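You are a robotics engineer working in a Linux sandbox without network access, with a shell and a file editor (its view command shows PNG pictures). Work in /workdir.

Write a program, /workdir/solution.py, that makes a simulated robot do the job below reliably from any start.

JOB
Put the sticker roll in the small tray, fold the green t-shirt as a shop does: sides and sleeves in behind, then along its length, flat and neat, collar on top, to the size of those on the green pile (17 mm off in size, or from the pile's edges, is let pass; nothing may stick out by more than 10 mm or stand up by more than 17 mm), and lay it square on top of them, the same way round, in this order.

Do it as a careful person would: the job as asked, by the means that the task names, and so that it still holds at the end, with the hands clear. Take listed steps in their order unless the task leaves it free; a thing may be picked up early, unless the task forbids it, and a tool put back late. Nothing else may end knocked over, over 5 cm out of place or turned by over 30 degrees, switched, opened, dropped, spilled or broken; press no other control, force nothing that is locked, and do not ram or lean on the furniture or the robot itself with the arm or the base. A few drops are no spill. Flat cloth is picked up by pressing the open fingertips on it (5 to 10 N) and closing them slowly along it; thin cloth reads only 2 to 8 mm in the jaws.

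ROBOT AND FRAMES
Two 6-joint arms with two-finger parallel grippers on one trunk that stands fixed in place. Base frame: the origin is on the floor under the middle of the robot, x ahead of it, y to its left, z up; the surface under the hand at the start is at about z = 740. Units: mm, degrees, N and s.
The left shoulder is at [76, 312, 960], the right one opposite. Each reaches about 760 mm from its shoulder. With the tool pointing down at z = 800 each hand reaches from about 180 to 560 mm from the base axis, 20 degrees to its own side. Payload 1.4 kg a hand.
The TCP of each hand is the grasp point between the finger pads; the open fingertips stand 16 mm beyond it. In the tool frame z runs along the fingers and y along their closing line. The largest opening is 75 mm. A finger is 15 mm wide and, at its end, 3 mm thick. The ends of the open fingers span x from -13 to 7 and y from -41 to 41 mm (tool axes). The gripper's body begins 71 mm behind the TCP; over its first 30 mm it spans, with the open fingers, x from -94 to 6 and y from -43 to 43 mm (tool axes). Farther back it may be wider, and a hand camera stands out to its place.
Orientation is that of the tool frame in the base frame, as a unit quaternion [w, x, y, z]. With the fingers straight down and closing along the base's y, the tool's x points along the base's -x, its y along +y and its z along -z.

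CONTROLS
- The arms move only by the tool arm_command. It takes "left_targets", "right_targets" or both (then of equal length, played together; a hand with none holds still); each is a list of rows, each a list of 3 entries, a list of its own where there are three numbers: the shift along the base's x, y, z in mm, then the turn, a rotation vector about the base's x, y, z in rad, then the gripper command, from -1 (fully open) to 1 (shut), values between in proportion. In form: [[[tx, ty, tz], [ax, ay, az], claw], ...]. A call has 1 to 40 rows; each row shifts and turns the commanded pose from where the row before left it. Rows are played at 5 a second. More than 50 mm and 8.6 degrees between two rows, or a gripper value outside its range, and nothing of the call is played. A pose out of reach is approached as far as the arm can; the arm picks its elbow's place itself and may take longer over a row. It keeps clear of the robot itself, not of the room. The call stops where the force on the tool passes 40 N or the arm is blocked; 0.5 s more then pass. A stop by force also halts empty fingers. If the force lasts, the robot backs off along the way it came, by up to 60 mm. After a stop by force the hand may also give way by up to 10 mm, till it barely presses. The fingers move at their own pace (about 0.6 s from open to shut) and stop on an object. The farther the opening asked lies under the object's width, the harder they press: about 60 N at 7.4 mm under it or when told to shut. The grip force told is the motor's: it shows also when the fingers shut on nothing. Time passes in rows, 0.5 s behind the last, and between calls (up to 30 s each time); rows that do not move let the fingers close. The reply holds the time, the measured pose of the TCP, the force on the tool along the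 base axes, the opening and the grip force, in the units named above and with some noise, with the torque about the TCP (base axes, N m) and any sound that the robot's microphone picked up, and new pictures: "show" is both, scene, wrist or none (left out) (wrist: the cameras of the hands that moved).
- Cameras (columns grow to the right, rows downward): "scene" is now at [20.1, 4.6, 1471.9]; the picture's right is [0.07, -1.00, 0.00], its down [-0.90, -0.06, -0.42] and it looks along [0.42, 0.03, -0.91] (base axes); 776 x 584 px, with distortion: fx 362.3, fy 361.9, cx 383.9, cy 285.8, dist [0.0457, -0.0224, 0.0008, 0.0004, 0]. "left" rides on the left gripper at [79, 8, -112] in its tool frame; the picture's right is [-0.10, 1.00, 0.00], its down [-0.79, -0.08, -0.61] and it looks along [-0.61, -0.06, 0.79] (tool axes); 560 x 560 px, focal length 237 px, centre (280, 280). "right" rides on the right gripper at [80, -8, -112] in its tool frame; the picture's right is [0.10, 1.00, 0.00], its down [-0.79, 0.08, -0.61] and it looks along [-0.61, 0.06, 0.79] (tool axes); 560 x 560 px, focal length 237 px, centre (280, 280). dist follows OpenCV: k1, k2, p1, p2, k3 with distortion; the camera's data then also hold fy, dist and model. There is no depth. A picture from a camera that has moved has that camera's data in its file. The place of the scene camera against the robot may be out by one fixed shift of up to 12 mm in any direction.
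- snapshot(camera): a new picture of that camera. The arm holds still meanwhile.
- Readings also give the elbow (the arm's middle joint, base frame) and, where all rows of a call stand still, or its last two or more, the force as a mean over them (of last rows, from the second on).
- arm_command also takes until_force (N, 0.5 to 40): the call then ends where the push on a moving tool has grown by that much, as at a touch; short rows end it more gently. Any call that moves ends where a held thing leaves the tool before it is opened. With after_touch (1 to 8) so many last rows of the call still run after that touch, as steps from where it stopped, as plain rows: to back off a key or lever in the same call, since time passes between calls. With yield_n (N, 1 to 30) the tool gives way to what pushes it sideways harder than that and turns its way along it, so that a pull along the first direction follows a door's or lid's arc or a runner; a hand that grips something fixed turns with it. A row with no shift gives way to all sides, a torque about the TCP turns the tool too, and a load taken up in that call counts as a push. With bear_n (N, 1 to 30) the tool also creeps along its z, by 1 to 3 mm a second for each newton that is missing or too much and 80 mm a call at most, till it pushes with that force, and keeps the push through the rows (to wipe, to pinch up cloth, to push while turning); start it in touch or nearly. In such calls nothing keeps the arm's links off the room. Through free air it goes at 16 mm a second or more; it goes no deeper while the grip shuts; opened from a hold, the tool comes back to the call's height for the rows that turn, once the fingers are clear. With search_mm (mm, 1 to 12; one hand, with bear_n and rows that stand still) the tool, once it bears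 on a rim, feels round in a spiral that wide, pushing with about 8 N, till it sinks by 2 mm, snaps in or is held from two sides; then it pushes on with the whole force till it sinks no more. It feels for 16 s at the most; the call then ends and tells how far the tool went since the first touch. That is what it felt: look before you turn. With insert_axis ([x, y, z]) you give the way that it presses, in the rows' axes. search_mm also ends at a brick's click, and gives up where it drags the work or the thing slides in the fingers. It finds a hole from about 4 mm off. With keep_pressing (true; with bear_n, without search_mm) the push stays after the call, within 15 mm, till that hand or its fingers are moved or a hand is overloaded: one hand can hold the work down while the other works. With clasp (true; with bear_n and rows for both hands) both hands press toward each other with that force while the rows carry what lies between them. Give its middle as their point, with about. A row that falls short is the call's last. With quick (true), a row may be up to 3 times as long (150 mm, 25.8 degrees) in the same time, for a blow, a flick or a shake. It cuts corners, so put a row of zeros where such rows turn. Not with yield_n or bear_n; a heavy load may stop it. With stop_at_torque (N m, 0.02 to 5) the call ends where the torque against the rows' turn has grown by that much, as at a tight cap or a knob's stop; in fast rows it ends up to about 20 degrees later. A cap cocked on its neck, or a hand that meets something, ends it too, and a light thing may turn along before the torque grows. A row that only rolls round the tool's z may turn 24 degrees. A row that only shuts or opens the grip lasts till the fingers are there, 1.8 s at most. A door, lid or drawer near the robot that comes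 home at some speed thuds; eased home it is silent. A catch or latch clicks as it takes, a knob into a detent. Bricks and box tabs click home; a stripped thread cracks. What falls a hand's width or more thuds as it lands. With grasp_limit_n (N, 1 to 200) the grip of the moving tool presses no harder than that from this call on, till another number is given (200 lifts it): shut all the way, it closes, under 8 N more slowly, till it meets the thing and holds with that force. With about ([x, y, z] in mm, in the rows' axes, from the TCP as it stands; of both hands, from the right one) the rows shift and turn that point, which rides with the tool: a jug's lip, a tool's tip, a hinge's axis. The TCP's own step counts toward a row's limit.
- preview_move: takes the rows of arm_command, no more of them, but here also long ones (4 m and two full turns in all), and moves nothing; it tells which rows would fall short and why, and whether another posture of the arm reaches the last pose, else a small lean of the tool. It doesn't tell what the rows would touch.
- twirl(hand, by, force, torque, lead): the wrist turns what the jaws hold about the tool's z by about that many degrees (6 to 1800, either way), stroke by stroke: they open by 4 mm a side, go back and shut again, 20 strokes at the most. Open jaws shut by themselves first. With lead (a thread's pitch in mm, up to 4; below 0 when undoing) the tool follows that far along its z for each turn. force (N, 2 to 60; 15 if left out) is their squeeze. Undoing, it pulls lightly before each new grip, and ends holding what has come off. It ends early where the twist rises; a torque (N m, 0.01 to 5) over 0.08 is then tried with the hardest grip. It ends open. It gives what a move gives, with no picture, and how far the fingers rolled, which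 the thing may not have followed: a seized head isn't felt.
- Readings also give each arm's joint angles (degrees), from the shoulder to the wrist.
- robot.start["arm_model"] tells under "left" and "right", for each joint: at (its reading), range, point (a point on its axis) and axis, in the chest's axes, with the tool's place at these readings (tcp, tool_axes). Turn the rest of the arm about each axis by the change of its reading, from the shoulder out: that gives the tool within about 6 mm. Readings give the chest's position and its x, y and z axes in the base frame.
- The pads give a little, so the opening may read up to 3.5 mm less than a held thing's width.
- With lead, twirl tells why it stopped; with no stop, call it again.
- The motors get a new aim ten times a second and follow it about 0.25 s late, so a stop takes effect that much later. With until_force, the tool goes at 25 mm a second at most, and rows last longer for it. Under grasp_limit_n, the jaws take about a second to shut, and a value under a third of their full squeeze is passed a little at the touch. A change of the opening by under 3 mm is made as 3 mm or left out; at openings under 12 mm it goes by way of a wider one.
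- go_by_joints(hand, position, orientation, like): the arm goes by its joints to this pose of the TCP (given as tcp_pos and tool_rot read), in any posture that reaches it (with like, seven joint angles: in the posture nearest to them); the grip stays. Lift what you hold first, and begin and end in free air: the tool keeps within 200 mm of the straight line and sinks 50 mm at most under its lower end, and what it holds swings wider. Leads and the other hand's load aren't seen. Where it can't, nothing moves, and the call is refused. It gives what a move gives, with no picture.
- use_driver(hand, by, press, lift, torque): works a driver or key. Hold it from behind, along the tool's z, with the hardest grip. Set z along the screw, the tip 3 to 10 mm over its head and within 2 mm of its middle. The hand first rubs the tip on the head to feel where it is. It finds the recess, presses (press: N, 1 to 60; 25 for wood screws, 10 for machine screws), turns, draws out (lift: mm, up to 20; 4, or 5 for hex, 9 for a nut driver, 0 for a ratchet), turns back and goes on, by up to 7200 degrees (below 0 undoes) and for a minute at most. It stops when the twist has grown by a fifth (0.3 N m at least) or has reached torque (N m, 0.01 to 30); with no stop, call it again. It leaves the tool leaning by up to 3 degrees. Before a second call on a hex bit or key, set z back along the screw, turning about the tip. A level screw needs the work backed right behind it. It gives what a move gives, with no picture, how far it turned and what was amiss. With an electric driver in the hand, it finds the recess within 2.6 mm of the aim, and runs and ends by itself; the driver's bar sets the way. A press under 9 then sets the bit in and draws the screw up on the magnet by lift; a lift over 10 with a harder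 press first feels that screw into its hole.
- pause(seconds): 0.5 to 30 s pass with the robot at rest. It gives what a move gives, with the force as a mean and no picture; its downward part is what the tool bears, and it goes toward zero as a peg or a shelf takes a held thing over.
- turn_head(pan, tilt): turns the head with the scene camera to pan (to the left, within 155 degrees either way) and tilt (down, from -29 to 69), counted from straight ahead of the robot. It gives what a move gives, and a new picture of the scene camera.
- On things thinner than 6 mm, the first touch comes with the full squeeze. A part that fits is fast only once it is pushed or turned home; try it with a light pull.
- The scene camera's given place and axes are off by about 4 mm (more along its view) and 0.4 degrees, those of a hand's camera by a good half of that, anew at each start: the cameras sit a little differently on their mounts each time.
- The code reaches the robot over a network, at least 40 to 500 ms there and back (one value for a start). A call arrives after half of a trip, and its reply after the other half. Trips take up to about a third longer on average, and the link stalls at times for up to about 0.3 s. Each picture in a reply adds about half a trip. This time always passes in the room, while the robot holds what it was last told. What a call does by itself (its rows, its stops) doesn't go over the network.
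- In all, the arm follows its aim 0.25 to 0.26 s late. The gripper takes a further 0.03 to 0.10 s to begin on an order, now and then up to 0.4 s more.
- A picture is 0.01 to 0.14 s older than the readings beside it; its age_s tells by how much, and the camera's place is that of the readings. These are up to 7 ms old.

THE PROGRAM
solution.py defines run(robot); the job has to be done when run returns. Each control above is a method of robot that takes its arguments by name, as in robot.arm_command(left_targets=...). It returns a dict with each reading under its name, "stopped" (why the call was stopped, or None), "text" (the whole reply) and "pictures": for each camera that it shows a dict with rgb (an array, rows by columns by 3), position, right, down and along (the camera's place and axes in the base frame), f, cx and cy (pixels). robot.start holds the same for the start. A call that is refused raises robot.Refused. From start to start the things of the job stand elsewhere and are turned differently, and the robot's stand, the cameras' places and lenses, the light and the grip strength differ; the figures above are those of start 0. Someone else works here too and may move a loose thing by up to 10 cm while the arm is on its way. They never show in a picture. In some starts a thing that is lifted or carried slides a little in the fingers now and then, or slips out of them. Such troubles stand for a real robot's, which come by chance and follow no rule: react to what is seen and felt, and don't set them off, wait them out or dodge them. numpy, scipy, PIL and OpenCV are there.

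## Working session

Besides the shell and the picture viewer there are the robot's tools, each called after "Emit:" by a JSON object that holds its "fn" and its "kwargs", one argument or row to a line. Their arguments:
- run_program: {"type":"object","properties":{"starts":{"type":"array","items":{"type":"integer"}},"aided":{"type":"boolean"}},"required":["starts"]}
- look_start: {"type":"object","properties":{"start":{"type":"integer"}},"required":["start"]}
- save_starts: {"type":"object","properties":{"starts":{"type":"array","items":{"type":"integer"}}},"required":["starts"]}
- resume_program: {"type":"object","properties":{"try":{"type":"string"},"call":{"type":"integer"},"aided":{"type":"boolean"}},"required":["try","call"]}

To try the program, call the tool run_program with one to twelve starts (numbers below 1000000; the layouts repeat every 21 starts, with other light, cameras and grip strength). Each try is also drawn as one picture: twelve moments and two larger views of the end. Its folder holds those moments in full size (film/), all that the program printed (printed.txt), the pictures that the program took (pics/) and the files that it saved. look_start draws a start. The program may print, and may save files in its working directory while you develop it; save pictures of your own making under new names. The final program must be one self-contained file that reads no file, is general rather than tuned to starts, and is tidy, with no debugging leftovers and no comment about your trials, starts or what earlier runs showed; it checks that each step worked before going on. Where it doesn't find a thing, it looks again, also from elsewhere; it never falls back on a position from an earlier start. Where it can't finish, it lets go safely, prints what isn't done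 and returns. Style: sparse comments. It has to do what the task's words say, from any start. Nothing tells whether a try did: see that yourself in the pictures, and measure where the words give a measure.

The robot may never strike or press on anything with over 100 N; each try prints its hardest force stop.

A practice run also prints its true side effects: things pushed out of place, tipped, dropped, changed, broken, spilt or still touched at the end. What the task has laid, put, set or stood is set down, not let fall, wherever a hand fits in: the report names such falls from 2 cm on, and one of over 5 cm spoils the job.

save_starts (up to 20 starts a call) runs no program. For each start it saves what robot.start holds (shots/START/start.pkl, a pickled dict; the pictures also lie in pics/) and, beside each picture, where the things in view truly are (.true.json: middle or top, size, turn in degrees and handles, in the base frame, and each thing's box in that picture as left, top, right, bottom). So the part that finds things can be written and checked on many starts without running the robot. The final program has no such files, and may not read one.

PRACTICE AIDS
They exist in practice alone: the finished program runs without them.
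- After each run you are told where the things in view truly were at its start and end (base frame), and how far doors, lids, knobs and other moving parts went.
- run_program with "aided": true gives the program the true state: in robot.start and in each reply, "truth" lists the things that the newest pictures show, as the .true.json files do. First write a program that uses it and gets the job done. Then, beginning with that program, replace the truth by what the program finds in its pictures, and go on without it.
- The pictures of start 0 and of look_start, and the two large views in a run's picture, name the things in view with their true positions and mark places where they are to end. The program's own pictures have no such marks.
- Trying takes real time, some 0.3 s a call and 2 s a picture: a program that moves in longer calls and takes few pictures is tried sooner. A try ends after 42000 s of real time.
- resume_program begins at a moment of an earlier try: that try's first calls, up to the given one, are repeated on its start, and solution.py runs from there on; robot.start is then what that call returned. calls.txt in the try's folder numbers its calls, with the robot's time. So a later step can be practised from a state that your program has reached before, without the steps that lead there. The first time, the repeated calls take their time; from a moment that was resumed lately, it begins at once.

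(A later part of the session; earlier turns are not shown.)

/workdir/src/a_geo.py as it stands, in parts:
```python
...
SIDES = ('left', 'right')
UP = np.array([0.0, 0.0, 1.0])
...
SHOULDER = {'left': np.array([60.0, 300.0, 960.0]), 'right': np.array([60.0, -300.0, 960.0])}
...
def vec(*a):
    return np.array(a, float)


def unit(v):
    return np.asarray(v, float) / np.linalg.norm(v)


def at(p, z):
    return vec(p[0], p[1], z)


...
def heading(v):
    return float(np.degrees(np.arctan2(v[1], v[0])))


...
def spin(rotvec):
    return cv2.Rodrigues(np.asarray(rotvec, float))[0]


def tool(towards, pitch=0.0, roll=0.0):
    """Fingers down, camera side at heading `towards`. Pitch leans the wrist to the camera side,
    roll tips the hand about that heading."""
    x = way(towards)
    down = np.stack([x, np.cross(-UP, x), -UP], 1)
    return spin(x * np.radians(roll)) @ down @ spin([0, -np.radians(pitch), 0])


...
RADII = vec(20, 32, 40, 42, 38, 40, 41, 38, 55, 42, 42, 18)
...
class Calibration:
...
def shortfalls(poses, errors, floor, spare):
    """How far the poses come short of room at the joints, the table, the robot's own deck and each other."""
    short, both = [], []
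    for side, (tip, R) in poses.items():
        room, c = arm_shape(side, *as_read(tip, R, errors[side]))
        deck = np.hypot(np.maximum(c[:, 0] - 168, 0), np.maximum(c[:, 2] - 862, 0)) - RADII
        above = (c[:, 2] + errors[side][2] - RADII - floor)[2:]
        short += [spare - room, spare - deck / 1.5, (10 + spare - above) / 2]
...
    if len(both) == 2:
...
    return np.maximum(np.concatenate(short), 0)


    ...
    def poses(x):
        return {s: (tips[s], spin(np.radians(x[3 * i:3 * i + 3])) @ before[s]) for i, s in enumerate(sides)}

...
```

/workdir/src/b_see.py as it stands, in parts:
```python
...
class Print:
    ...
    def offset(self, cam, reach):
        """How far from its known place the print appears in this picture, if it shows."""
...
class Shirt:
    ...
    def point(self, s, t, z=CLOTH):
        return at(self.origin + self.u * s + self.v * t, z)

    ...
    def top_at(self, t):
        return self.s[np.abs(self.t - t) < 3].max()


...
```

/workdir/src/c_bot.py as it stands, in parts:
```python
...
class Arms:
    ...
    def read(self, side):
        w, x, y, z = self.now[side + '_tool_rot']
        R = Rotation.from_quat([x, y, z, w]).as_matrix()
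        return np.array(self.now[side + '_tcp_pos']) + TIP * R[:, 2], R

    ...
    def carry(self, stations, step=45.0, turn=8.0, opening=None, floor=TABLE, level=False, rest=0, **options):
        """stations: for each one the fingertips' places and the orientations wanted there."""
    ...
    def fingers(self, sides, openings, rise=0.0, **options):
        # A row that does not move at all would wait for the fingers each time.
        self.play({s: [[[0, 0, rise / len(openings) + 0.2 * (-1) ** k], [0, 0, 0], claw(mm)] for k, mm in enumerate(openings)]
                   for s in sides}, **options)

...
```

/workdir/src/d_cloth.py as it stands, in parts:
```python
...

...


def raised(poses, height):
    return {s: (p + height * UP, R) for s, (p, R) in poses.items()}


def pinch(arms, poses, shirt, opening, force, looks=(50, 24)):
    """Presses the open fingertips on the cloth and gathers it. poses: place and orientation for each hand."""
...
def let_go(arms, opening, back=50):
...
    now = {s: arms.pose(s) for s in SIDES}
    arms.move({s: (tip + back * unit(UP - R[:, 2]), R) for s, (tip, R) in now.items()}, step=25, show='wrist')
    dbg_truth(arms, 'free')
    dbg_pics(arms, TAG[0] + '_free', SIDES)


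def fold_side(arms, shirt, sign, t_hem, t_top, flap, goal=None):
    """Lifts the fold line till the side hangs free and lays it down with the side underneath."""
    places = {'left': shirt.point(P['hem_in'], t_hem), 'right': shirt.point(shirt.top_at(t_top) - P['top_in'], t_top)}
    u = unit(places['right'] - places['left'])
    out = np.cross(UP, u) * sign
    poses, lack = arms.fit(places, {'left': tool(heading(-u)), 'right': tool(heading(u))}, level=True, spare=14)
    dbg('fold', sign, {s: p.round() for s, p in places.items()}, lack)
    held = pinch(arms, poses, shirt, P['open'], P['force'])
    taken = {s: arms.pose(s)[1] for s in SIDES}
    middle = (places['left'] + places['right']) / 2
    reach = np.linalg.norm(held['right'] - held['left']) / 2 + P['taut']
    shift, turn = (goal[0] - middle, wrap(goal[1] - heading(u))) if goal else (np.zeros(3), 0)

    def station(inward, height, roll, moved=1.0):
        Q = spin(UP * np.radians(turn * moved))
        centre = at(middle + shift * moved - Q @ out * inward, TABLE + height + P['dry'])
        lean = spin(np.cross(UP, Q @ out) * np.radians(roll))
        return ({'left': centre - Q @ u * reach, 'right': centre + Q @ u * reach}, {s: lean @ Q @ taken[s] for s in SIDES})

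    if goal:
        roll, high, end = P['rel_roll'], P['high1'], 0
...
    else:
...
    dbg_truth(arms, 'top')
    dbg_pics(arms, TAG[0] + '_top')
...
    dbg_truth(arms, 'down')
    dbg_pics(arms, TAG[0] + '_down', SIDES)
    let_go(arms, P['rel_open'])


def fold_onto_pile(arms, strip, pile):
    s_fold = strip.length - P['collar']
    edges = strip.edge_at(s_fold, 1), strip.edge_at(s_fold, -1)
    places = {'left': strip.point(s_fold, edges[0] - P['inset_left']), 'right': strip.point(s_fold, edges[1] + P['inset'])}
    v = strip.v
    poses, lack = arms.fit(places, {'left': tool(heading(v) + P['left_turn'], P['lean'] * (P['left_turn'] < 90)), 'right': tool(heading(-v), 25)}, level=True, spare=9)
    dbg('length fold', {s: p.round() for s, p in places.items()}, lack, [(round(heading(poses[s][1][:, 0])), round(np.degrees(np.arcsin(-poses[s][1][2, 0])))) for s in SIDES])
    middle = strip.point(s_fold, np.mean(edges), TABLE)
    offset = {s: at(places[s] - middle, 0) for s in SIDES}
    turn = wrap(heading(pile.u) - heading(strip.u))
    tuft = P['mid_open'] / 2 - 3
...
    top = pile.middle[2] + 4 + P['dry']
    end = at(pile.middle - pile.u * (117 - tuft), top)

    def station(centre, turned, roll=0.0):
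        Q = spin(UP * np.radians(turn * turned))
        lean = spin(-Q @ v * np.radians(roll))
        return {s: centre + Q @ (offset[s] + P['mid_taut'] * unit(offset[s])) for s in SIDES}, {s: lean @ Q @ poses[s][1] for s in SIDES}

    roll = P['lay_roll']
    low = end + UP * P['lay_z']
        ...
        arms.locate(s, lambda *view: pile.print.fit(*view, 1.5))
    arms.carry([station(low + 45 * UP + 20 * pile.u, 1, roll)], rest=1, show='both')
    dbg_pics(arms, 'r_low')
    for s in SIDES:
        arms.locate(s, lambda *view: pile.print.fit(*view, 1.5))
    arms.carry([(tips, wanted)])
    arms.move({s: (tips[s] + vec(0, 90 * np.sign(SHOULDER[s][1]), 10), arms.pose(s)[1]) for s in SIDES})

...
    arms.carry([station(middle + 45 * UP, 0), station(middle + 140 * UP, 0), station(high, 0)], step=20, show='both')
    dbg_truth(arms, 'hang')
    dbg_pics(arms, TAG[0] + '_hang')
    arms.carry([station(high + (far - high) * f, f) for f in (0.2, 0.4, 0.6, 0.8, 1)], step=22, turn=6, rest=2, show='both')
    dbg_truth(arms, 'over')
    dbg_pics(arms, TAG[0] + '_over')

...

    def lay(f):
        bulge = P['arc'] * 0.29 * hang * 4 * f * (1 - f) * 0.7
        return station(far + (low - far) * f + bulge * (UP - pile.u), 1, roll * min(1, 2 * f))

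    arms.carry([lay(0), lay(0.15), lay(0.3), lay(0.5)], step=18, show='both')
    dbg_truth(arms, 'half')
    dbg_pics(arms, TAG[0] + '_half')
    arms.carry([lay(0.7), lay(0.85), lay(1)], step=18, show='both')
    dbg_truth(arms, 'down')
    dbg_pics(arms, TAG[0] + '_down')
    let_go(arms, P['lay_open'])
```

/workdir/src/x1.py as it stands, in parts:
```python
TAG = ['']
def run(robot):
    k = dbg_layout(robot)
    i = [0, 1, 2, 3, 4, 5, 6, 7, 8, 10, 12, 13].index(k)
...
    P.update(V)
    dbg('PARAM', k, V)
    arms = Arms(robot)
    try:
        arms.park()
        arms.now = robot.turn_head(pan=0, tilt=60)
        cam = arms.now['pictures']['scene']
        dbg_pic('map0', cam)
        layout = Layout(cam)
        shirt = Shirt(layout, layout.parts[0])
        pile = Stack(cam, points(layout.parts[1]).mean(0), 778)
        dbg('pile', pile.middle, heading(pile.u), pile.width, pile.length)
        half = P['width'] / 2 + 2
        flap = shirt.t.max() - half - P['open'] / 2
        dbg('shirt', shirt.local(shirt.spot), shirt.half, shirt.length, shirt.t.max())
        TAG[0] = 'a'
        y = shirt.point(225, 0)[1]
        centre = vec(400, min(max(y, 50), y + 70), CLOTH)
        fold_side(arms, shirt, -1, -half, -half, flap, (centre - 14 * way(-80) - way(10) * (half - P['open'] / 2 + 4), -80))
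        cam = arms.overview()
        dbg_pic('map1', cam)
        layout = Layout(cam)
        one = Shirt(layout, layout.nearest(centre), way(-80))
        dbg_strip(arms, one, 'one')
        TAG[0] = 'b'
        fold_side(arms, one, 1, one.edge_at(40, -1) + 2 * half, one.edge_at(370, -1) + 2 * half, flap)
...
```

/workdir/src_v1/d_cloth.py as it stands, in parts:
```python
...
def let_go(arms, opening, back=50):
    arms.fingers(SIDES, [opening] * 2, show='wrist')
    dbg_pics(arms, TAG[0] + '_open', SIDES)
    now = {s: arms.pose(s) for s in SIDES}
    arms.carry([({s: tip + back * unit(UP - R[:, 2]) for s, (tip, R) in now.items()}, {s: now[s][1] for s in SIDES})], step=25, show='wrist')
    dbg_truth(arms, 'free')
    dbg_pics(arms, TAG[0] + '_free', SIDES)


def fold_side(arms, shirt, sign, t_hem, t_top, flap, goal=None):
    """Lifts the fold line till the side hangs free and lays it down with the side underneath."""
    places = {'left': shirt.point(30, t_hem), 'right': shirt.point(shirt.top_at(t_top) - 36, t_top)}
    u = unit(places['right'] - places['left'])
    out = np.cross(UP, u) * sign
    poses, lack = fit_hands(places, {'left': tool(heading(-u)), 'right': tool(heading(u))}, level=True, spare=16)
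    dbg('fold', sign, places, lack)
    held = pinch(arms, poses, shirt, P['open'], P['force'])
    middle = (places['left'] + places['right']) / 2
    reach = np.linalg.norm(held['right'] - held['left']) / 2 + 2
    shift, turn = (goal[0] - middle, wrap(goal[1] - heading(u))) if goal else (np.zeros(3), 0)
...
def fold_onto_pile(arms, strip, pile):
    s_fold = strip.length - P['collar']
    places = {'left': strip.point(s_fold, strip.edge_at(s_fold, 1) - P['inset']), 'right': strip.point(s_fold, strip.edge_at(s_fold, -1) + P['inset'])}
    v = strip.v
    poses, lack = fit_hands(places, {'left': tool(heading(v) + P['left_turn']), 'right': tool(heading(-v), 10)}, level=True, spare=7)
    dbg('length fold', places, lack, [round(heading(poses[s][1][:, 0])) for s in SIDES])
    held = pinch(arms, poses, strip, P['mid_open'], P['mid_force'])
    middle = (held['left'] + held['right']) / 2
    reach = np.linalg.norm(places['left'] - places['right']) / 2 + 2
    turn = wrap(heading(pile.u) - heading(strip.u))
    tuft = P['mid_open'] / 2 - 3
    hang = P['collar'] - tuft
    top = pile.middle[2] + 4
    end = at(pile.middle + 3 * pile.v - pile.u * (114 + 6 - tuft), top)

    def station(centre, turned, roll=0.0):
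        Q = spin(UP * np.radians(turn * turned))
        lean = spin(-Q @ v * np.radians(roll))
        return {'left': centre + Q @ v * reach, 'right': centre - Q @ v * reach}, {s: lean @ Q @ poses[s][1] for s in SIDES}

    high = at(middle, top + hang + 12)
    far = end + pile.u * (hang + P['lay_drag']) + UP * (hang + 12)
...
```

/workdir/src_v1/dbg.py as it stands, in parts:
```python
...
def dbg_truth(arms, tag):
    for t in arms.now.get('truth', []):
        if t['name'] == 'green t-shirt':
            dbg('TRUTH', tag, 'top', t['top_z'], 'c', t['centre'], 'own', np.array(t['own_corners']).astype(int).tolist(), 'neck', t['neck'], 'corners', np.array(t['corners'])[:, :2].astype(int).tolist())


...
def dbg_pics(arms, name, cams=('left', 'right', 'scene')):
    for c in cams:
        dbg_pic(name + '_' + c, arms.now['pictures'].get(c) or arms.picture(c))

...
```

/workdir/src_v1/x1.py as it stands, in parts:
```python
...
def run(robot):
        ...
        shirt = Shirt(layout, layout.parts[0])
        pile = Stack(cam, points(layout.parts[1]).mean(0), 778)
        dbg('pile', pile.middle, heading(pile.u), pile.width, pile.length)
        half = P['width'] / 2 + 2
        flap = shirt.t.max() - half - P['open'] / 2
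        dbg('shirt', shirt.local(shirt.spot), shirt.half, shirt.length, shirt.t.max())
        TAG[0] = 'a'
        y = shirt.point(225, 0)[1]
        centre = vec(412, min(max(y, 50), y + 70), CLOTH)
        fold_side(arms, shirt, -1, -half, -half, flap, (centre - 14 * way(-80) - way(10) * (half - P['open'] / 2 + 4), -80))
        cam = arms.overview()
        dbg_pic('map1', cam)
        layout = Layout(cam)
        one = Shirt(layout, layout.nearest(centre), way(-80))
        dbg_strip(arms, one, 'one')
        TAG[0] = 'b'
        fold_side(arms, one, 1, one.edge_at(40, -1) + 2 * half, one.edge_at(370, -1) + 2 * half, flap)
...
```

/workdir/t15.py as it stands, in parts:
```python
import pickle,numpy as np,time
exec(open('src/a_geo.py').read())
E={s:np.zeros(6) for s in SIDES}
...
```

View /workdir/pics/m.png

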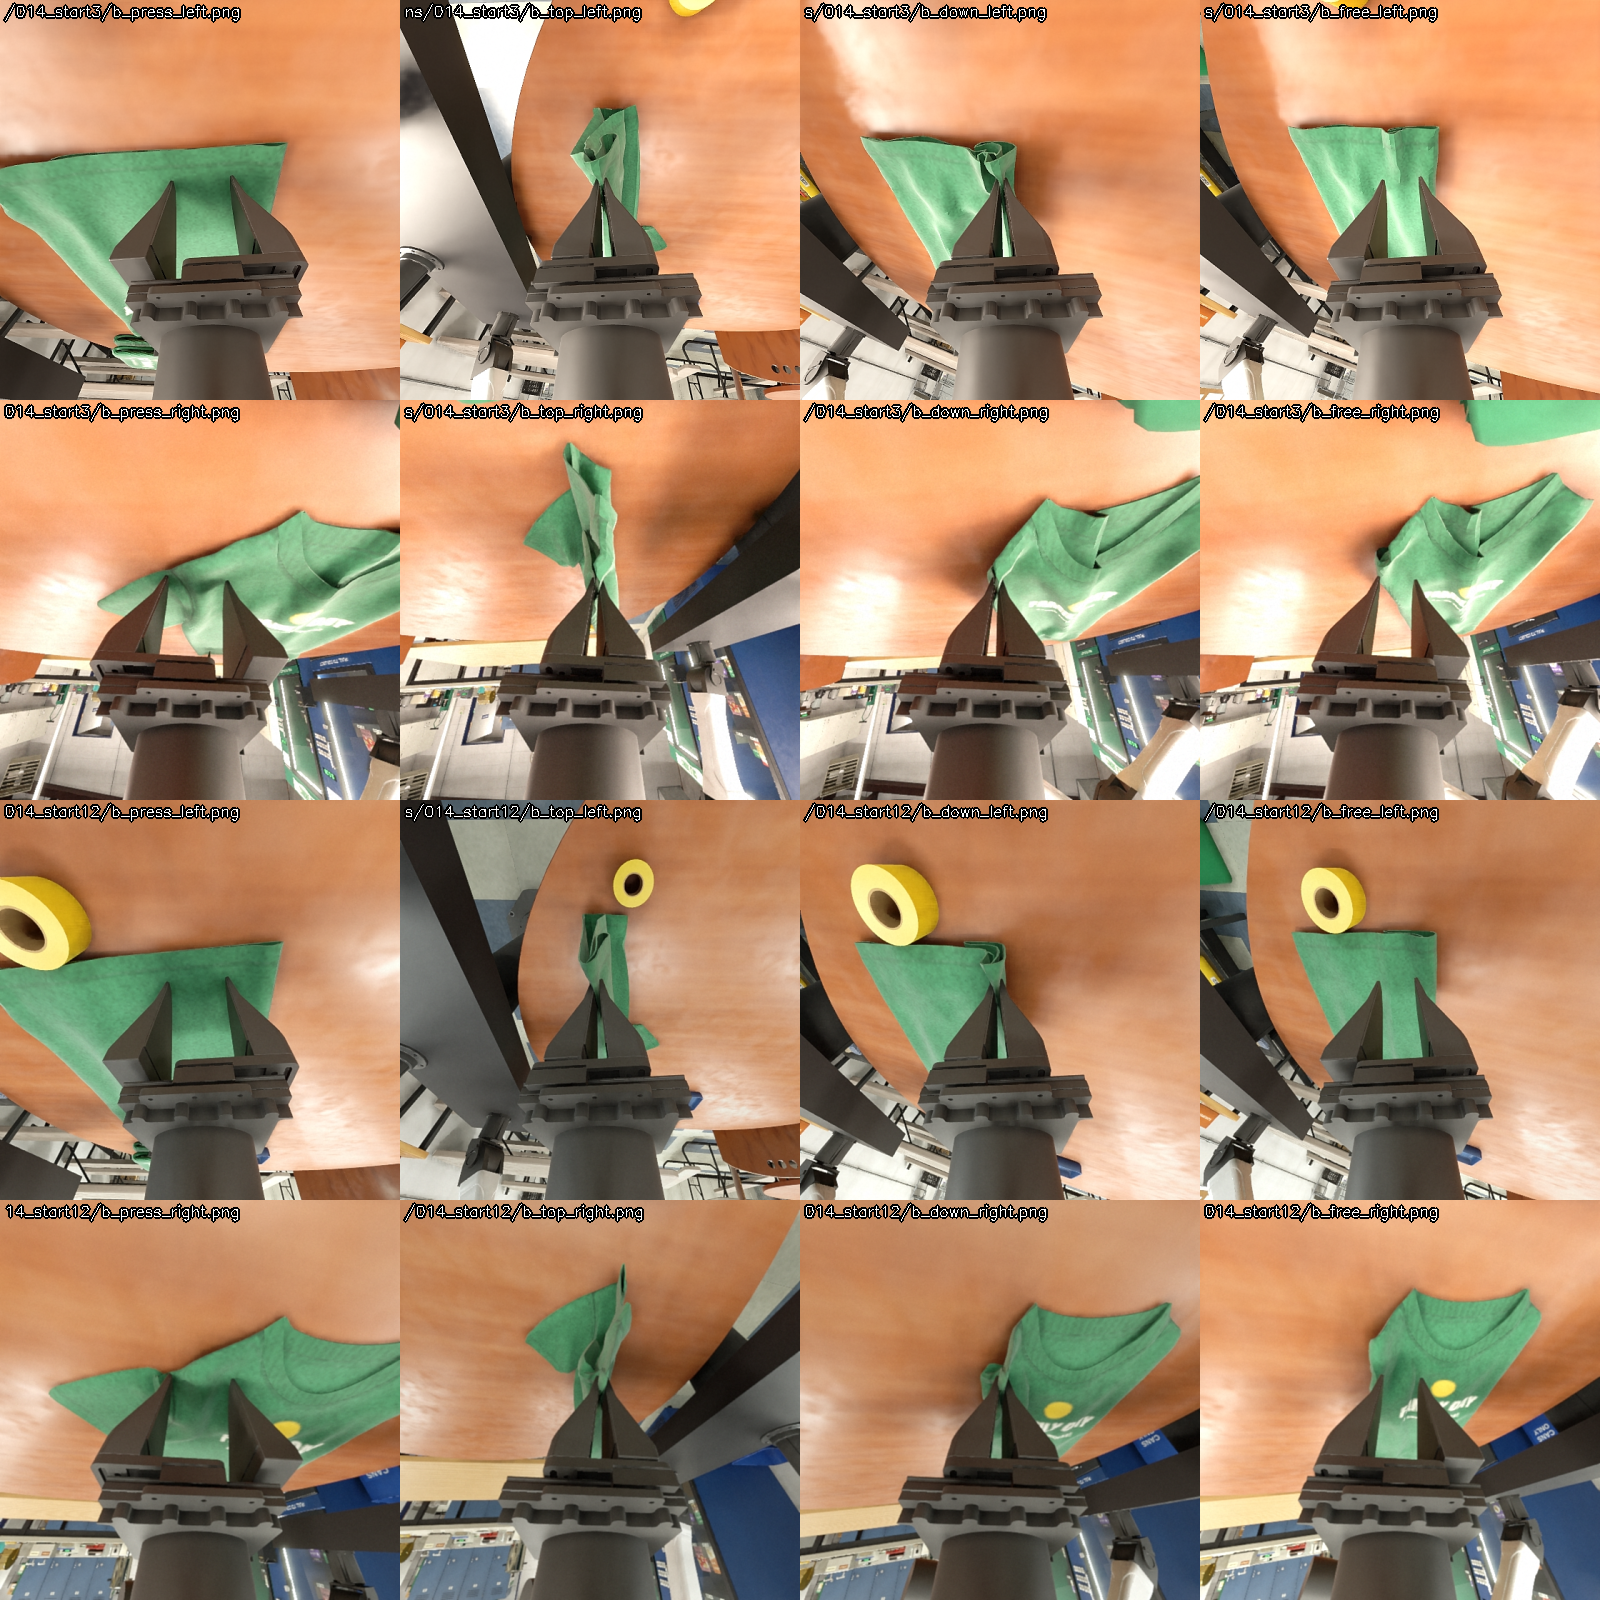

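```bash
cd /workdir && python3 - <<'EOF'
s=open('src/a_geo.py').read()
s=s.replace('''        both.append(c)
    if len(both) == 2:
        gaps = np.linalg.norm(both[0][:, None] - both[1], axis=2) - RADII[:, None] - RADII
''','''        both.append([c, tip + (c - tip + errors[side][:3]) @ spin(errors[side][3:]).T])
    if len(both) == 2:
        gaps = np.min([np.linalg.norm(a[:, None] - b, axis=2) for a, b in zip(*both)], 0) - RADII[:, None] - RADII
''').replace("short.append(spare - gaps[1:].ravel() / 1.5 - 2)","short.append(spare + 2 - gaps[1:].ravel() / 1.5)")
open('src/a_geo.py','w').write(s)

s=open('src/d_cloth.py').read()
a=s.index('P = dict'); b=s.index('def raised')
s=s[:a]+'''P = dict(open=50, force=10, rows=10, rel_roll=25, far_roll=15, rel_z=8, rel_open=30, end2=14, mid_open=50, mid_force=10, inset=18, inset_left=24,
         lay_roll=35, lay_z=14, lay_open=35, lay_drag=8, collar=230, width=186, left_turn=0, high1=245, drag1=40, in2=180, high2=155, arc=0.0, dry=0,
         taut=4, mid_taut=4, lean=28, h0=190, hem_in=24, top_in=28)


'''+s[b:]
s=s.replace("shirt.point(30, t_hem), 'right': shirt.point(shirt.top_at(t_top) - 36, t_top)","shirt.point(P['hem_in'], t_hem), 'right': shirt.point(shirt.top_at(t_top) - P['top_in'], t_top)")
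s=s.replace("/ 2 + 2\n    shift","/ 2 + P['taut']\n    shift")
a=s.index("    if goal:\n        roll"); b=s.index("    dbg_truth(arms, 'down')")
s=s[:a]+'''    if goal:
        roll, high, end = P['rel_roll'], P['high1'], 0
        inward = high + P['drag1']
        arms.carry([station(15, 40, 0, 0), station(60, 90, 0, 0), station(110, 140, 0, 0), station(high - 25, high - 10, 0, 0.3), station(inward, high, 0)], step=25, rest=2, show='both')
        down = [station(inward - (high - h) * 1.05, h, roll * (1 - h / high)) for h in (high * 0.66, high * 0.33, 25)]
    else:
        roll, high, end, inward = P['far_roll'], P['high2'], P['end2'], P['in2']
        arms.carry([station(15, 35, 0), station(40, 75, 0), station(85, 122, 0), station(130, high - 3, 0), station(inward, high, 0)], step=25, rest=3, show='both')
        down = [station(end + (inward - end) * f, high * f + P['rel_z'] * (1 - f) + 6, roll * (1 - f)) for f in (0.66, 0.33, 0.1)]
    dbg_truth(arms, 'top')
    dbg_pics(arms, TAG[0] + '_top')
    arms.carry(down + [station(end, P['rel_z'], roll)], step=20, show='wrist')
'''+s[b:]
s=s.replace("{'left': tool(heading(v) + P['left_turn']), 'right': tool(heading(-v), 10)}","{'left': tool(heading(v) + P['left_turn'], P['lean'] * (P['left_turn'] < 90)), 'right': tool(heading(-v), 25)}")
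s=s.replace("[round(heading(poses[s][1][:, 0])) for s in SIDES]","[(round(heading(poses[s][1][:, 0])), round(np.degrees(np.arcsin(-poses[s][1][2, 0])))) for s in SIDES]")
s=s.replace("offset[s] + 2 * unit(offset[s])","offset[s] + P['mid_taut'] * unit(offset[s])")
s=s.replace("    hang = P['collar'] - tuft\n","    hang = P['collar'] - tuft - 4\n").replace("pile.u * (114 + 6 - tuft)","pile.u * (117 - tuft)")
s=s.replace("""    pinch(arms, poses, strip, P['mid_open'], P['mid_force'], looks=(90, 45))
    high = at(middle, top + hang + 12)
    far = end + pile.u * (hang + P['lay_drag']) + UP * (hang + 12)
""","""    pinch(arms, {s: (p - 4 * unit(at(p - SHOULDER[s], 0)), R) for s, (p, R) in poses.items()}, strip, P['mid_open'], P['mid_force'], looks=(90, 45))
    high = at(middle, top + hang + 8)
    far = at(pile.middle + pile.u * (114 + P['lay_drag']), high[2])
""")
s=s.replace("""    def lay(f):
        bulge = P['arc'] * 0.29 * hang * 4 * f * (1 - f) * 0.7
        return station(far + (low - far) * f + bulge * (UP - pile.u), 1, roll * min(1, 2 * f))

    arms.carry([lay(0.15),""","""    far = at(far, top + P['h0'])

    def lay(f):
        bulge = P['arc'] * 0.29 * hang * 4 * f * (1 - f) * 0.7
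        return station(far + (low - far) * f + bulge * (UP - pile.u), 1, roll * min(1, 2 * f))

    arms.carry([lay(0), lay(0.15),""")
s=s.replace("""    dbg_pics(arms, TAG[0] + '_open', SIDES)
""","").replace("arms.fingers(SIDES, [opening] * 2, show='wrist')","arms.fingers(SIDES, [opening] * 2)")
open('src/d_cloth.py','w').write(s)

s=open('src/x1.py').read()
a=s.index("    V = dict("); b=s.index("    P.update(V)")
s=s[:a]+"""    V = dict(high1=(165, 245, 330)[i % 3], drag1=(35, 45, 50)[i % 3], in2=(172, 195)[i % 2], high2=(150, 163)[i // 6], taut=(2, 6)[i // 3 % 2],
             mid_taut=(3, 9)[i % 2], h0=(190, 170)[i // 2 % 2], arc=(0, -0.3, 0)[i // 4], lay_roll=(20, 45)[i // 6])
"""+s[b:]
s=s.replace("vec(412,","vec(400,")
open('src/x1.py','w').write(s)
EOF
./mk.sh x1.py; cat > sum.py <<'EOF'
import sys,glob,re,ast
for d in sorted(glob.glob('runs/%s_*'%sys.argv[1]),key=lambda d:int(re.findall(r'\d+',d)[-1])):
    try: T=open(d+'/log.txt').read()
    except OSError: continue
    T=re.sub(r'np\.float64\(([^)]*)\)',r'\1',T); o=[d.split('_')[-1][5:]]
    for l in T.split('\n'):
        if l.startswith('PARAM'): o.append(re.sub(r"[{}':,]",'',l[l.index('{'):]))
        if l.startswith('PINCH'): o.append('\n   '*(l[6] in 'ac')+l[6]+' '+'/'.join(re.findall(r'\], ([\d.]+)\)',l)))
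        if l.startswith('STRIP'):
            e=ast.literal_eval(l[l.index('[['):l.index(']]')+2]); own=re.findall(r'own (\[\[.*\]\])',l)
            own=ast.literal_eval(own[0]) if own else [[0,0]]*4
            o.append('w%s sp%s len%s own%s top%s'%([b-a for a,b in e] if 'strip' in l else [b-a for a,b in e[:3]],re.findall(r'spot \[\d+, (-?\d+)',l)[0],re.findall(r'len (\d+)',l)[0],[c[1] for c in own],l.split()[-1][:3]))
        if l.startswith('END top'): o.append(re.sub(r'\.0|size.*|corners.* own','',l))
        if 'stopped' in l and 'left the tool' not in l: o.append('STOP '+l[l.index('stopped'):][:90])
    o.append('lack%d prev%d short%d'%(T.count('lack '),T.count('preview'),T.count('out of reach')))
    print(' '.join(o).replace(', ',','))
EOF
python3 sum.py 014 | head -6
```

```text
0 mid_open 50 arc 0.3 lay_roll 15 end2 10 left_turn 0 
   a 3.8/4.2 w[262,254,250] sp-41 len443 own[132,-76,12,196] top759 b 3.8/4.2 w[176,180,184,187,194] sp2 len431 own[18,-21,57,-18] top767 
   c 5.3/6.1 END top 830  [[46,48],[11,-110],[50,-29],[28,-3]] neck [89,-1] centre [-18,-11]  lack0 prev0 short0
1 mid_open 62 arc 0.3 lay_roll 35 end2 10 left_turn 0 
   a 3.3/4.1 w[250,257,256] sp-36 len442 own[121,-65,18,179] top776 b 3.7/4.1 w[178,181,177,186,192] sp8 len434 own[36,-28,52,-3] top779 
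   c 5.9/7.0 END top 839  [[45,41],[39,-68],[43,1],[-2,11]] neck [83,23] centre [-25,3]  lack0 prev0 short0
```

Emit:
{"fn": "run_program", "kwargs": {
  "starts": [0,1,2,3,4,5,6,7,8,10,12,13],
  "aided": true
}}

```text
start 0: the program ran to its end; ended at 167 s after 93 calls; force stops 0; side effects: none; picture: runs/015_start0/film.png
truly, at the start (base frame, mm): sticker roll middle [529.0, 326.0, 754.0], turned 89.0 degrees; green t-shirt middle [449.0, 51.0, 742.0], its own corners (two of the hem, then the upper outer ends) [[615.0, 283.0, 742.0], [282.0, 283.0, 742.0], [196.0, -63.0, 743.0], [701.0, -63.0, 743.0]], the middle of its top edge [448.0, -151.0, 742.0], 100% lying open; folded green t-shirt middle [395.0, -293.0, 771.0], turned -88.0 degrees; folded green t-shirt middle [396.0, -287.0, 750.0], turned -91.0 degrees; small tray middle [611.0, -279.0, 751.0], turned 167.0 degrees
truly, at the end (base frame, mm): sticker roll middle [529.0, 326.0, 754.0], turned 89.0 degrees; prize dish top [611.0, -279.0, 744.0], turned 167.0 degrees; green t-shirt middle [384.0, -292.0, 793.0], its own corners (two of the hem, then the upper outer ends) [[461.0, -219.0, 791.0], [491.0, -380.0, 786.0], [458.0, -312.0, 792.0], [439.0, -282.0, 791.0]], the middle of its top edge [491.0, -283.0, 783.0], 32% lying open; folded green t-shirt middle [395.0, -293.0, 771.0], turned -88.0 degrees; folded green t-shirt middle [396.0, -287.0, 750.0], turned -91.0 degrees

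start 1: the program ran to its end; ended at 152 s after 95 calls; force stops 0; side effects: none; picture: runs/015_start1/film.png
truly, at the start (base frame, mm): sticker roll middle [339.0, 261.0, 754.0], turned 170.0 degrees; prize dish top [627.0, -376.0, 744.0], turned -180.0 degrees; green t-shirt middle [427.0, -12.0, 742.0], its own corners (two of the hem, then the upper outer ends) [[577.0, 231.0, 742.0], [245.0, 208.0, 742.0], [184.0, -144.0, 743.0], [687.0, -109.0, 743.0]], the middle of its top edge [442.0, -214.0, 742.0], 100% lying open; folded green t-shirt middle [424.0, -375.0, 771.0], turned -83.0 degrees; folded green t-shirt middle [424.0, -367.0, 750.0], turned -86.0 degrees; small tray middle [627.0, -376.0, 751.0], turned -180.0 degrees
truly, at the end (base frame, mm): sticker roll middle [339.0, 264.0, 754.0], turned 167.0 degrees; prize dish top [627.0, -376.0, 744.0], turned -180.0 degrees; green t-shirt middle [417.0, -367.0, 791.0], its own corners (two of the hem, then the upper outer ends) [[498.0, -255.0, 763.0], [501.0, -433.0, 783.0], [499.0, -394.0, 786.0], [491.0, -298.0, 786.0]], the middle of its top edge [523.0, -344.0, 783.0], 33% lying open; folded green t-shirt middle [424.0, -375.0, 771.0], turned -83.0 degrees; folded green t-shirt middle [424.0, -367.0, 750.0], turned -86.0 degrees

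start 2: the program ran to its end; ended at 160 s after 95 calls; force stops 0; side effects: none; picture: runs/015_start2/film.png
truly, at the start (base frame, mm): sticker roll middle [323.0, 312.0, 754.0], turned 46.0 degrees; prize dish top [631.0, -318.0, 744.0], turned -166.0 degrees; green t-shirt middle [405.0, 5.0, 742.0], its own corners (two of the hem, then the upper outer ends) [[525.0, 264.0, 742.0], [198.0, 202.0, 742.0], [179.0, -155.0, 743.0], [675.0, -60.0, 743.0]], the middle of its top edge [443.0, -194.0, 742.0], 100% lying open; folded green t-shirt middle [423.0, -343.0, 771.0], turned -85.0 degrees; folded green t-shirt middle [421.0, -342.0, 750.0], turned -88.0 degrees
truly, at the end (base frame, mm): sticker roll middle [323.0, 312.0, 754.0], turned 46.0 degrees; prize dish top [631.0, -318.0, 744.0], turned -166.0 degrees; green t-shirt middle [407.0, -339.0, 793.0], its own corners (two of the hem, then the upper outer ends) [[483.0, -258.0, 787.0], [514.0, -437.0, 795.0], [474.0, -381.0, 787.0], [471.0, -304.0, 796.0]], the middle of its top edge [511.0, -321.0, 783.0], 31% lying open; folded green t-shirt middle [423.0, -343.0, 771.0], turned -85.0 degrees; folded green t-shirt middle [421.0, -342.0, 750.0], turned -88.0 degrees

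start 3: the program ran to its end; ended at 142 s after 93 calls; force stops 0; side effects: none; picture: runs/015_start3/film.png
truly, at the start (base frame, mm): sticker roll middle [402.0, 421.0, 754.0], turned 55.0 degrees; prize dish top [621.0, -303.0, 744.0], turned 170.0 degrees; green t-shirt middle [415.0, 85.0, 742.0], its own corners (two of the hem, then the upper outer ends) [[553.0, 335.0, 742.0], [222.0, 295.0, 742.0], [178.0, -59.0, 743.0], [679.0, 1.0, 743.0]], the middle of its top edge [439.0, -116.0, 742.0], 100% lying open; folded green t-shirt middle [406.0, -259.0, 771.0], turned -86.0 degrees; folded green t-shirt middle [405.0, -256.0, 750.0], turned -89.0 degrees; small tray middle [621.0, -303.0, 751.0], turned 170.0 degrees
truly, at the end (base frame, mm): sticker roll middle [402.0, 421.0, 754.0], turned 55.0 degrees; prize dish top [621.0, -303.0, 744.0], turned 170.0 degrees; green t-shirt middle [397.0, -262.0, 790.0], its own corners (two of the hem, then the upper outer ends) [[469.0, -155.0, 780.0], [504.0, -338.0, 787.0], [476.0, -283.0, 794.0], [454.0, -188.0, 790.0]], the middle of its top edge [511.0, -257.0, 783.0], 35% lying open; folded green t-shirt middle [406.0, -259.0, 771.0], turned -86.0 degrees; folded green t-shirt middle [405.0, -256.0, 750.0], turned -89.0 degrees

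start 4: the program ran to its end; ended at 153 s after 95 calls; force stops 0; side effects: none; picture: runs/015_start4/film.png
truly, at the start (base frame, mm): sticker roll middle [425.0, 365.0, 754.0], turned 29.0 degrees; prize dish top [601.0, -327.0, 744.0], turned 173.0 degrees; green t-shirt middle [439.0, 47.0, 742.0], its own corners (two of the hem, then the upper outer ends) [[610.0, 276.0, 742.0], [277.0, 282.0, 742.0], [185.0, -63.0, 743.0], [690.0, -72.0, 743.0]], the middle of its top edge [436.0, -156.0, 742.0], 100% lying open; folded green t-shirt middle [386.0, -316.0, 771.0], turned -77.0 degrees; folded green t-shirt middle [384.0, -309.0, 750.0], turned -80.0 degrees; small tray middle [601.0, -327.0, 751.0], turned 173.0 degrees
truly, at the end (base frame, mm): sticker roll middle [425.0, 365.0, 754.0], turned 29.0 degrees; prize dish top [601.0, -327.0, 744.0], turned 173.0 degrees; green t-shirt middle [371.0, -329.0, 791.0], its own corners (two of the hem, then the upper outer ends) [[434.0, -202.0, 784.0], [459.0, -403.0, 787.0], [456.0, -349.0, 789.0], [409.0, -299.0, 788.0]], the middle of its top edge [481.0, -295.0, 783.0], 34% lying open; folded green t-shirt middle [385.0, -316.0, 771.0], turned -77.0 degrees; folded green t-shirt middle [384.0, -309.0, 750.0], turned -80.0 degrees

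start 5: the program ran to its end; ended at 193 s after 95 calls; force stops 0; side effects: none; picture: runs/015_start5/film.png
truly, at the start (base frame, mm): sticker roll middle [315.0, 269.0, 754.0], turned -128.0 degrees; prize dish top [649.0, -321.0, 744.0], turned -179.0 degrees; green t-shirt middle [435.0, 8.0, 742.0], its own corners (two of the hem, then the upper outer ends) [[566.0, 261.0, 742.0], [237.0, 214.0, 742.0], [201.0, -141.0, 743.0], [701.0, -70.0, 743.0]], the middle of its top edge [463.0, -193.0, 742.0], 100% lying open; folded green t-shirt middle [443.0, -347.0, 771.0], turned -85.0 degrees; folded green t-shirt middle [441.0, -345.0, 750.0], turned -88.0 degrees; small tray middle [649.0, -321.0, 751.0], turned -179.0 degrees
truly, at the end (base frame, mm): sticker roll middle [250.0, 271.0, 754.0], turned -154.0 degrees; prize dish top [649.0, -321.0, 744.0], turned -179.0 degrees; green t-shirt middle [434.0, -346.0, 790.0], its own corners (two of the hem, then the upper outer ends) [[505.0, -230.0, 766.0], [527.0, -442.0, 745.0], [490.0, -361.0, 790.0], [474.0, -312.0, 794.0]], the middle of its top edge [540.0, -331.0, 783.0], 33% lying open; folded green t-shirt middle [443.0, -347.0, 771.0], turned -85.0 degrees; folded green t-shirt middle [441.0, -345.0, 750.0], turned -88.0 degrees

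start 6: the program ran to its end; ended at 150 s after 95 calls; force stops 0; side effects: none; picture: runs/015_start6/film.png
truly, at the start (base frame, mm): sticker roll middle [437.0, 368.0, 754.0], turned -34.0 degrees; prize dish top [658.0, -340.0, 744.0], turned -178.0 degrees; green t-shirt middle [444.0, 15.0, 742.0], its own corners (two of the hem, then the upper outer ends) [[584.0, 264.0, 742.0], [253.0, 228.0, 742.0], [206.0, -126.0, 743.0], [707.0, -71.0, 743.0]], the middle of its top edge [466.0, -186.0, 742.0], 100% lying open; folded green t-shirt middle [451.0, -349.0, 771.0], turned -84.0 degrees; folded green t-shirt middle [451.0, -344.0, 750.0], turned -86.0 degrees
truly, at the end (base frame, mm): sticker roll middle [437.0, 368.0, 754.0], turned -34.0 degrees; prize dish top [658.0, -340.0, 744.0], turned -178.0 degrees; green t-shirt middle [436.0, -364.0, 796.0], its own corners (two of the hem, then the upper outer ends) [[514.0, -260.0, 789.0], [519.0, -448.0, 756.0], [486.0, -352.0, 799.0], [469.0, -341.0, 797.0]], the middle of its top edge [544.0, -366.0, 783.0], 31% lying open; folded green t-shirt middle [451.0, -349.0, 771.0], turned -84.0 degrees; folded green t-shirt middle [451.0, -344.0, 750.0], turned -86.0 degrees

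start 7: the program ran to its end; ended at 154 s after 95 calls; force stops 0; side effects: none; picture: runs/015_start7/film.png
truly, at the start (base frame, mm): sticker roll middle [441.0, 458.0, 754.0], turned 69.0 degrees; prize dish top [636.0, -193.0, 744.0], turned -175.0 degrees; green t-shirt middle [416.0, 119.0, 742.0], its own corners (two of the hem, then the upper outer ends) [[547.0, 372.0, 742.0], [217.0, 324.0, 742.0], [183.0, -31.0, 743.0], [682.0, 42.0, 743.0]], the middle of its top edge [445.0, -82.0, 742.0], 100% lying open; folded green t-shirt middle [423.0, -240.0, 771.0], turned -70.0 degrees; folded green t-shirt middle [421.0, -232.0, 750.0], turned -72.0 degrees; small tray middle [636.0, -193.0, 751.0], turned -175.0 degrees
truly, at the end (base frame, mm): sticker roll middle [441.0, 458.0, 754.0], turned 69.0 degrees; prize dish top [636.0, -193.0, 744.0], turned -175.0 degrees; green t-shirt middle [422.0, -242.0, 791.0], its own corners (two of the hem, then the upper outer ends) [[449.0, -126.0, 757.0], [545.0, -315.0, 761.0], [489.0, -229.0, 789.0], [461.0, -145.0, 787.0]], the middle of its top edge [529.0, -218.0, 783.0], 34% lying open; folded green t-shirt middle [419.0, -242.0, 771.0], turned -68.0 degrees; folded green t-shirt middle [416.0, -235.0, 750.0], turned -71.0 degrees

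start 8: the program ran to its end; ended at 142 s after 95 calls; force stops 0; side effects: none; picture: runs/015_start8/film.png
truly, at the start (base frame, mm): sticker roll middle [394.0, 363.0, 754.0], turned -121.0 degrees; prize dish top [657.0, -303.0, 744.0], turned -180.0 degrees; green t-shirt middle [455.0, 59.0, 742.0], its own corners (two of the hem, then the upper outer ends) [[603.0, 303.0, 742.0], [271.0, 277.0, 742.0], [212.0, -75.0, 743.0], [715.0, -36.0, 743.0]], the middle of its top edge [470.0, -143.0, 742.0], 100% lying open; folded green t-shirt middle [450.0, -291.0, 771.0], turned -91.0 degrees; folded green t-shirt middle [448.0, -290.0, 750.0], turned -94.0 degrees; small tray middle [657.0, -303.0, 751.0], turned -180.0 degrees
truly, at the end (base frame, mm): sticker roll middle [394.0, 363.0, 754.0], turned -121.0 degrees; prize dish top [657.0, -303.0, 744.0], turned -180.0 degrees; green t-shirt middle [442.0, -291.0, 794.0], its own corners (two of the hem, then the upper outer ends) [[553.0, -204.0, 778.0], [534.0, -392.0, 784.0], [511.0, -303.0, 796.0], [497.0, -276.0, 795.0]], the middle of its top edge [545.0, -261.0, 792.0], 32% lying open; folded green t-shirt middle [450.0, -291.0, 771.0], turned -91.0 degrees; folded green t-shirt middle [448.0, -290.0, 750.0], turned -94.0 degrees

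start 10: the program ran to its end; ended at 119 s after 76 calls; force stops 0; side effects: prize tee is still touched; picture: runs/015_start10/film.png
truly, at the start (base frame, mm): sticker roll middle [374.0, 333.0, 754.0], turned -78.0 degrees; prize dish top [632.0, -282.0, 744.0], turned -170.0 degrees; green t-shirt middle [417.0, 49.0, 742.0], its own corners (two of the hem, then the upper outer ends) [[546.0, 304.0, 742.0], [217.0, 252.0, 742.0], [186.0, -104.0, 743.0], [685.0, -25.0, 743.0]], the middle of its top edge [449.0, -151.0, 742.0], 100% lying open; folded green t-shirt middle [428.0, -297.0, 771.0], turned -84.0 degrees; folded green t-shirt middle [426.0, -295.0, 750.0], turned -87.0 degrees; small tray middle [632.0, -282.0, 751.0], turned -170.0 degrees
truly, at the end (base frame, mm): sticker roll middle [374.0, 333.0, 754.0], turned -78.0 degrees; prize dish top [632.0, -282.0, 744.0], turned -170.0 degrees; green t-shirt middle [406.0, 46.0, 747.0], its own corners (two of the hem, then the upper outer ends) [[456.0, 267.0, 742.0], [336.0, 260.0, 742.0], [477.0, -50.0, 741.0], [388.0, -72.0, 745.0]], the middle of its top edge [433.0, -142.0, 742.0], 54% lying open; folded green t-shirt middle [426.0, -295.0, 750.0], turned -87.0 degrees; folded green t-shirt middle [428.0, -297.0, 771.0], turned -84.0 degrees; small tray middle [632.0, -282.0, 751.0], turned -170.0 degrees
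failed ['c'] missed

start 12: the program ran to its end; ended at 167 s after 95 calls; force stops 0; side effects: none; picture: runs/015_start12/film.png
truly, at the start (base frame, mm): sticker roll middle [368.0, 304.0, 754.0], turned 178.0 degrees; prize dish top [658.0, -322.0, 744.0], turned -177.0 degrees; green t-shirt middle [437.0, 29.0, 742.0], its own corners (two of the hem, then the upper outer ends) [[572.0, 281.0, 742.0], [242.0, 238.0, 742.0], [202.0, -117.0, 743.0], [702.0, -52.0, 743.0]], the middle of its top edge [463.0, -172.0, 742.0], 100% lying open; folded green t-shirt middle [448.0, -333.0, 771.0], turned -85.0 degrees; folded green t-shirt middle [446.0, -330.0, 750.0], turned -87.0 degrees
truly, at the end (base frame, mm): sticker roll middle [368.0, 304.0, 754.0], turned 178.0 degrees; prize dish top [658.0, -322.0, 744.0], turned -177.0 degrees; green t-shirt middle [439.0, -342.0, 795.0], its own corners (two of the hem, then the upper outer ends) [[510.0, -289.0, 791.0], [565.0, -403.0, 796.0], [515.0, -342.0, 795.0], [490.0, -307.0, 797.0]], the middle of its top edge [539.0, -337.0, 790.0], 31% lying open; folded green t-shirt middle [448.0, -333.0, 771.0], turned -85.0 degrees; folded green t-shirt middle [446.0, -330.0, 750.0], turned -87.0 degrees

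start 13: the program ran to its end; ended at 173 s after 94 calls; force stops 0; side effects: none; picture: runs/015_start13/film.png
truly, at the start (base frame, mm): sticker roll middle [349.0, 299.0, 754.0], turned -109.0 degrees; green t-shirt middle [421.0, 31.0, 742.0], its own corners (two of the hem, then the upper outer ends) [[559.0, 281.0, 742.0], [228.0, 241.0, 742.0], [184.0, -113.0, 743.0], [686.0, -53.0, 743.0]], the middle of its top edge [446.0, -171.0, 742.0], 100% lying open; folded green t-shirt middle [437.0, -323.0, 771.0], turned -86.0 degrees; folded green t-shirt middle [435.0, -319.0, 750.0], turned -89.0 degrees; small tray middle [639.0, -322.0, 751.0], turned -177.0 degrees
truly, at the end (base frame, mm): sticker roll middle [349.0, 299.0, 754.0], turned -109.0 degrees; prize dish top [639.0, -322.0, 744.0], turned -177.0 degrees; green t-shirt middle [420.0, -321.0, 791.0], its own corners (two of the hem, then the upper outer ends) [[495.0, -197.0, 742.0], [513.0, -420.0, 767.0], [503.0, -345.0, 789.0], [459.0, -313.0, 787.0]], the middle of its top edge [523.0, -305.0, 785.0], 33% lying open; folded green t-shirt middle [437.0, -323.0, 771.0], turned -86.0 degrees; folded green t-shirt middle [435.0, -319.0, 750.0], turned -89.0 degrees
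```

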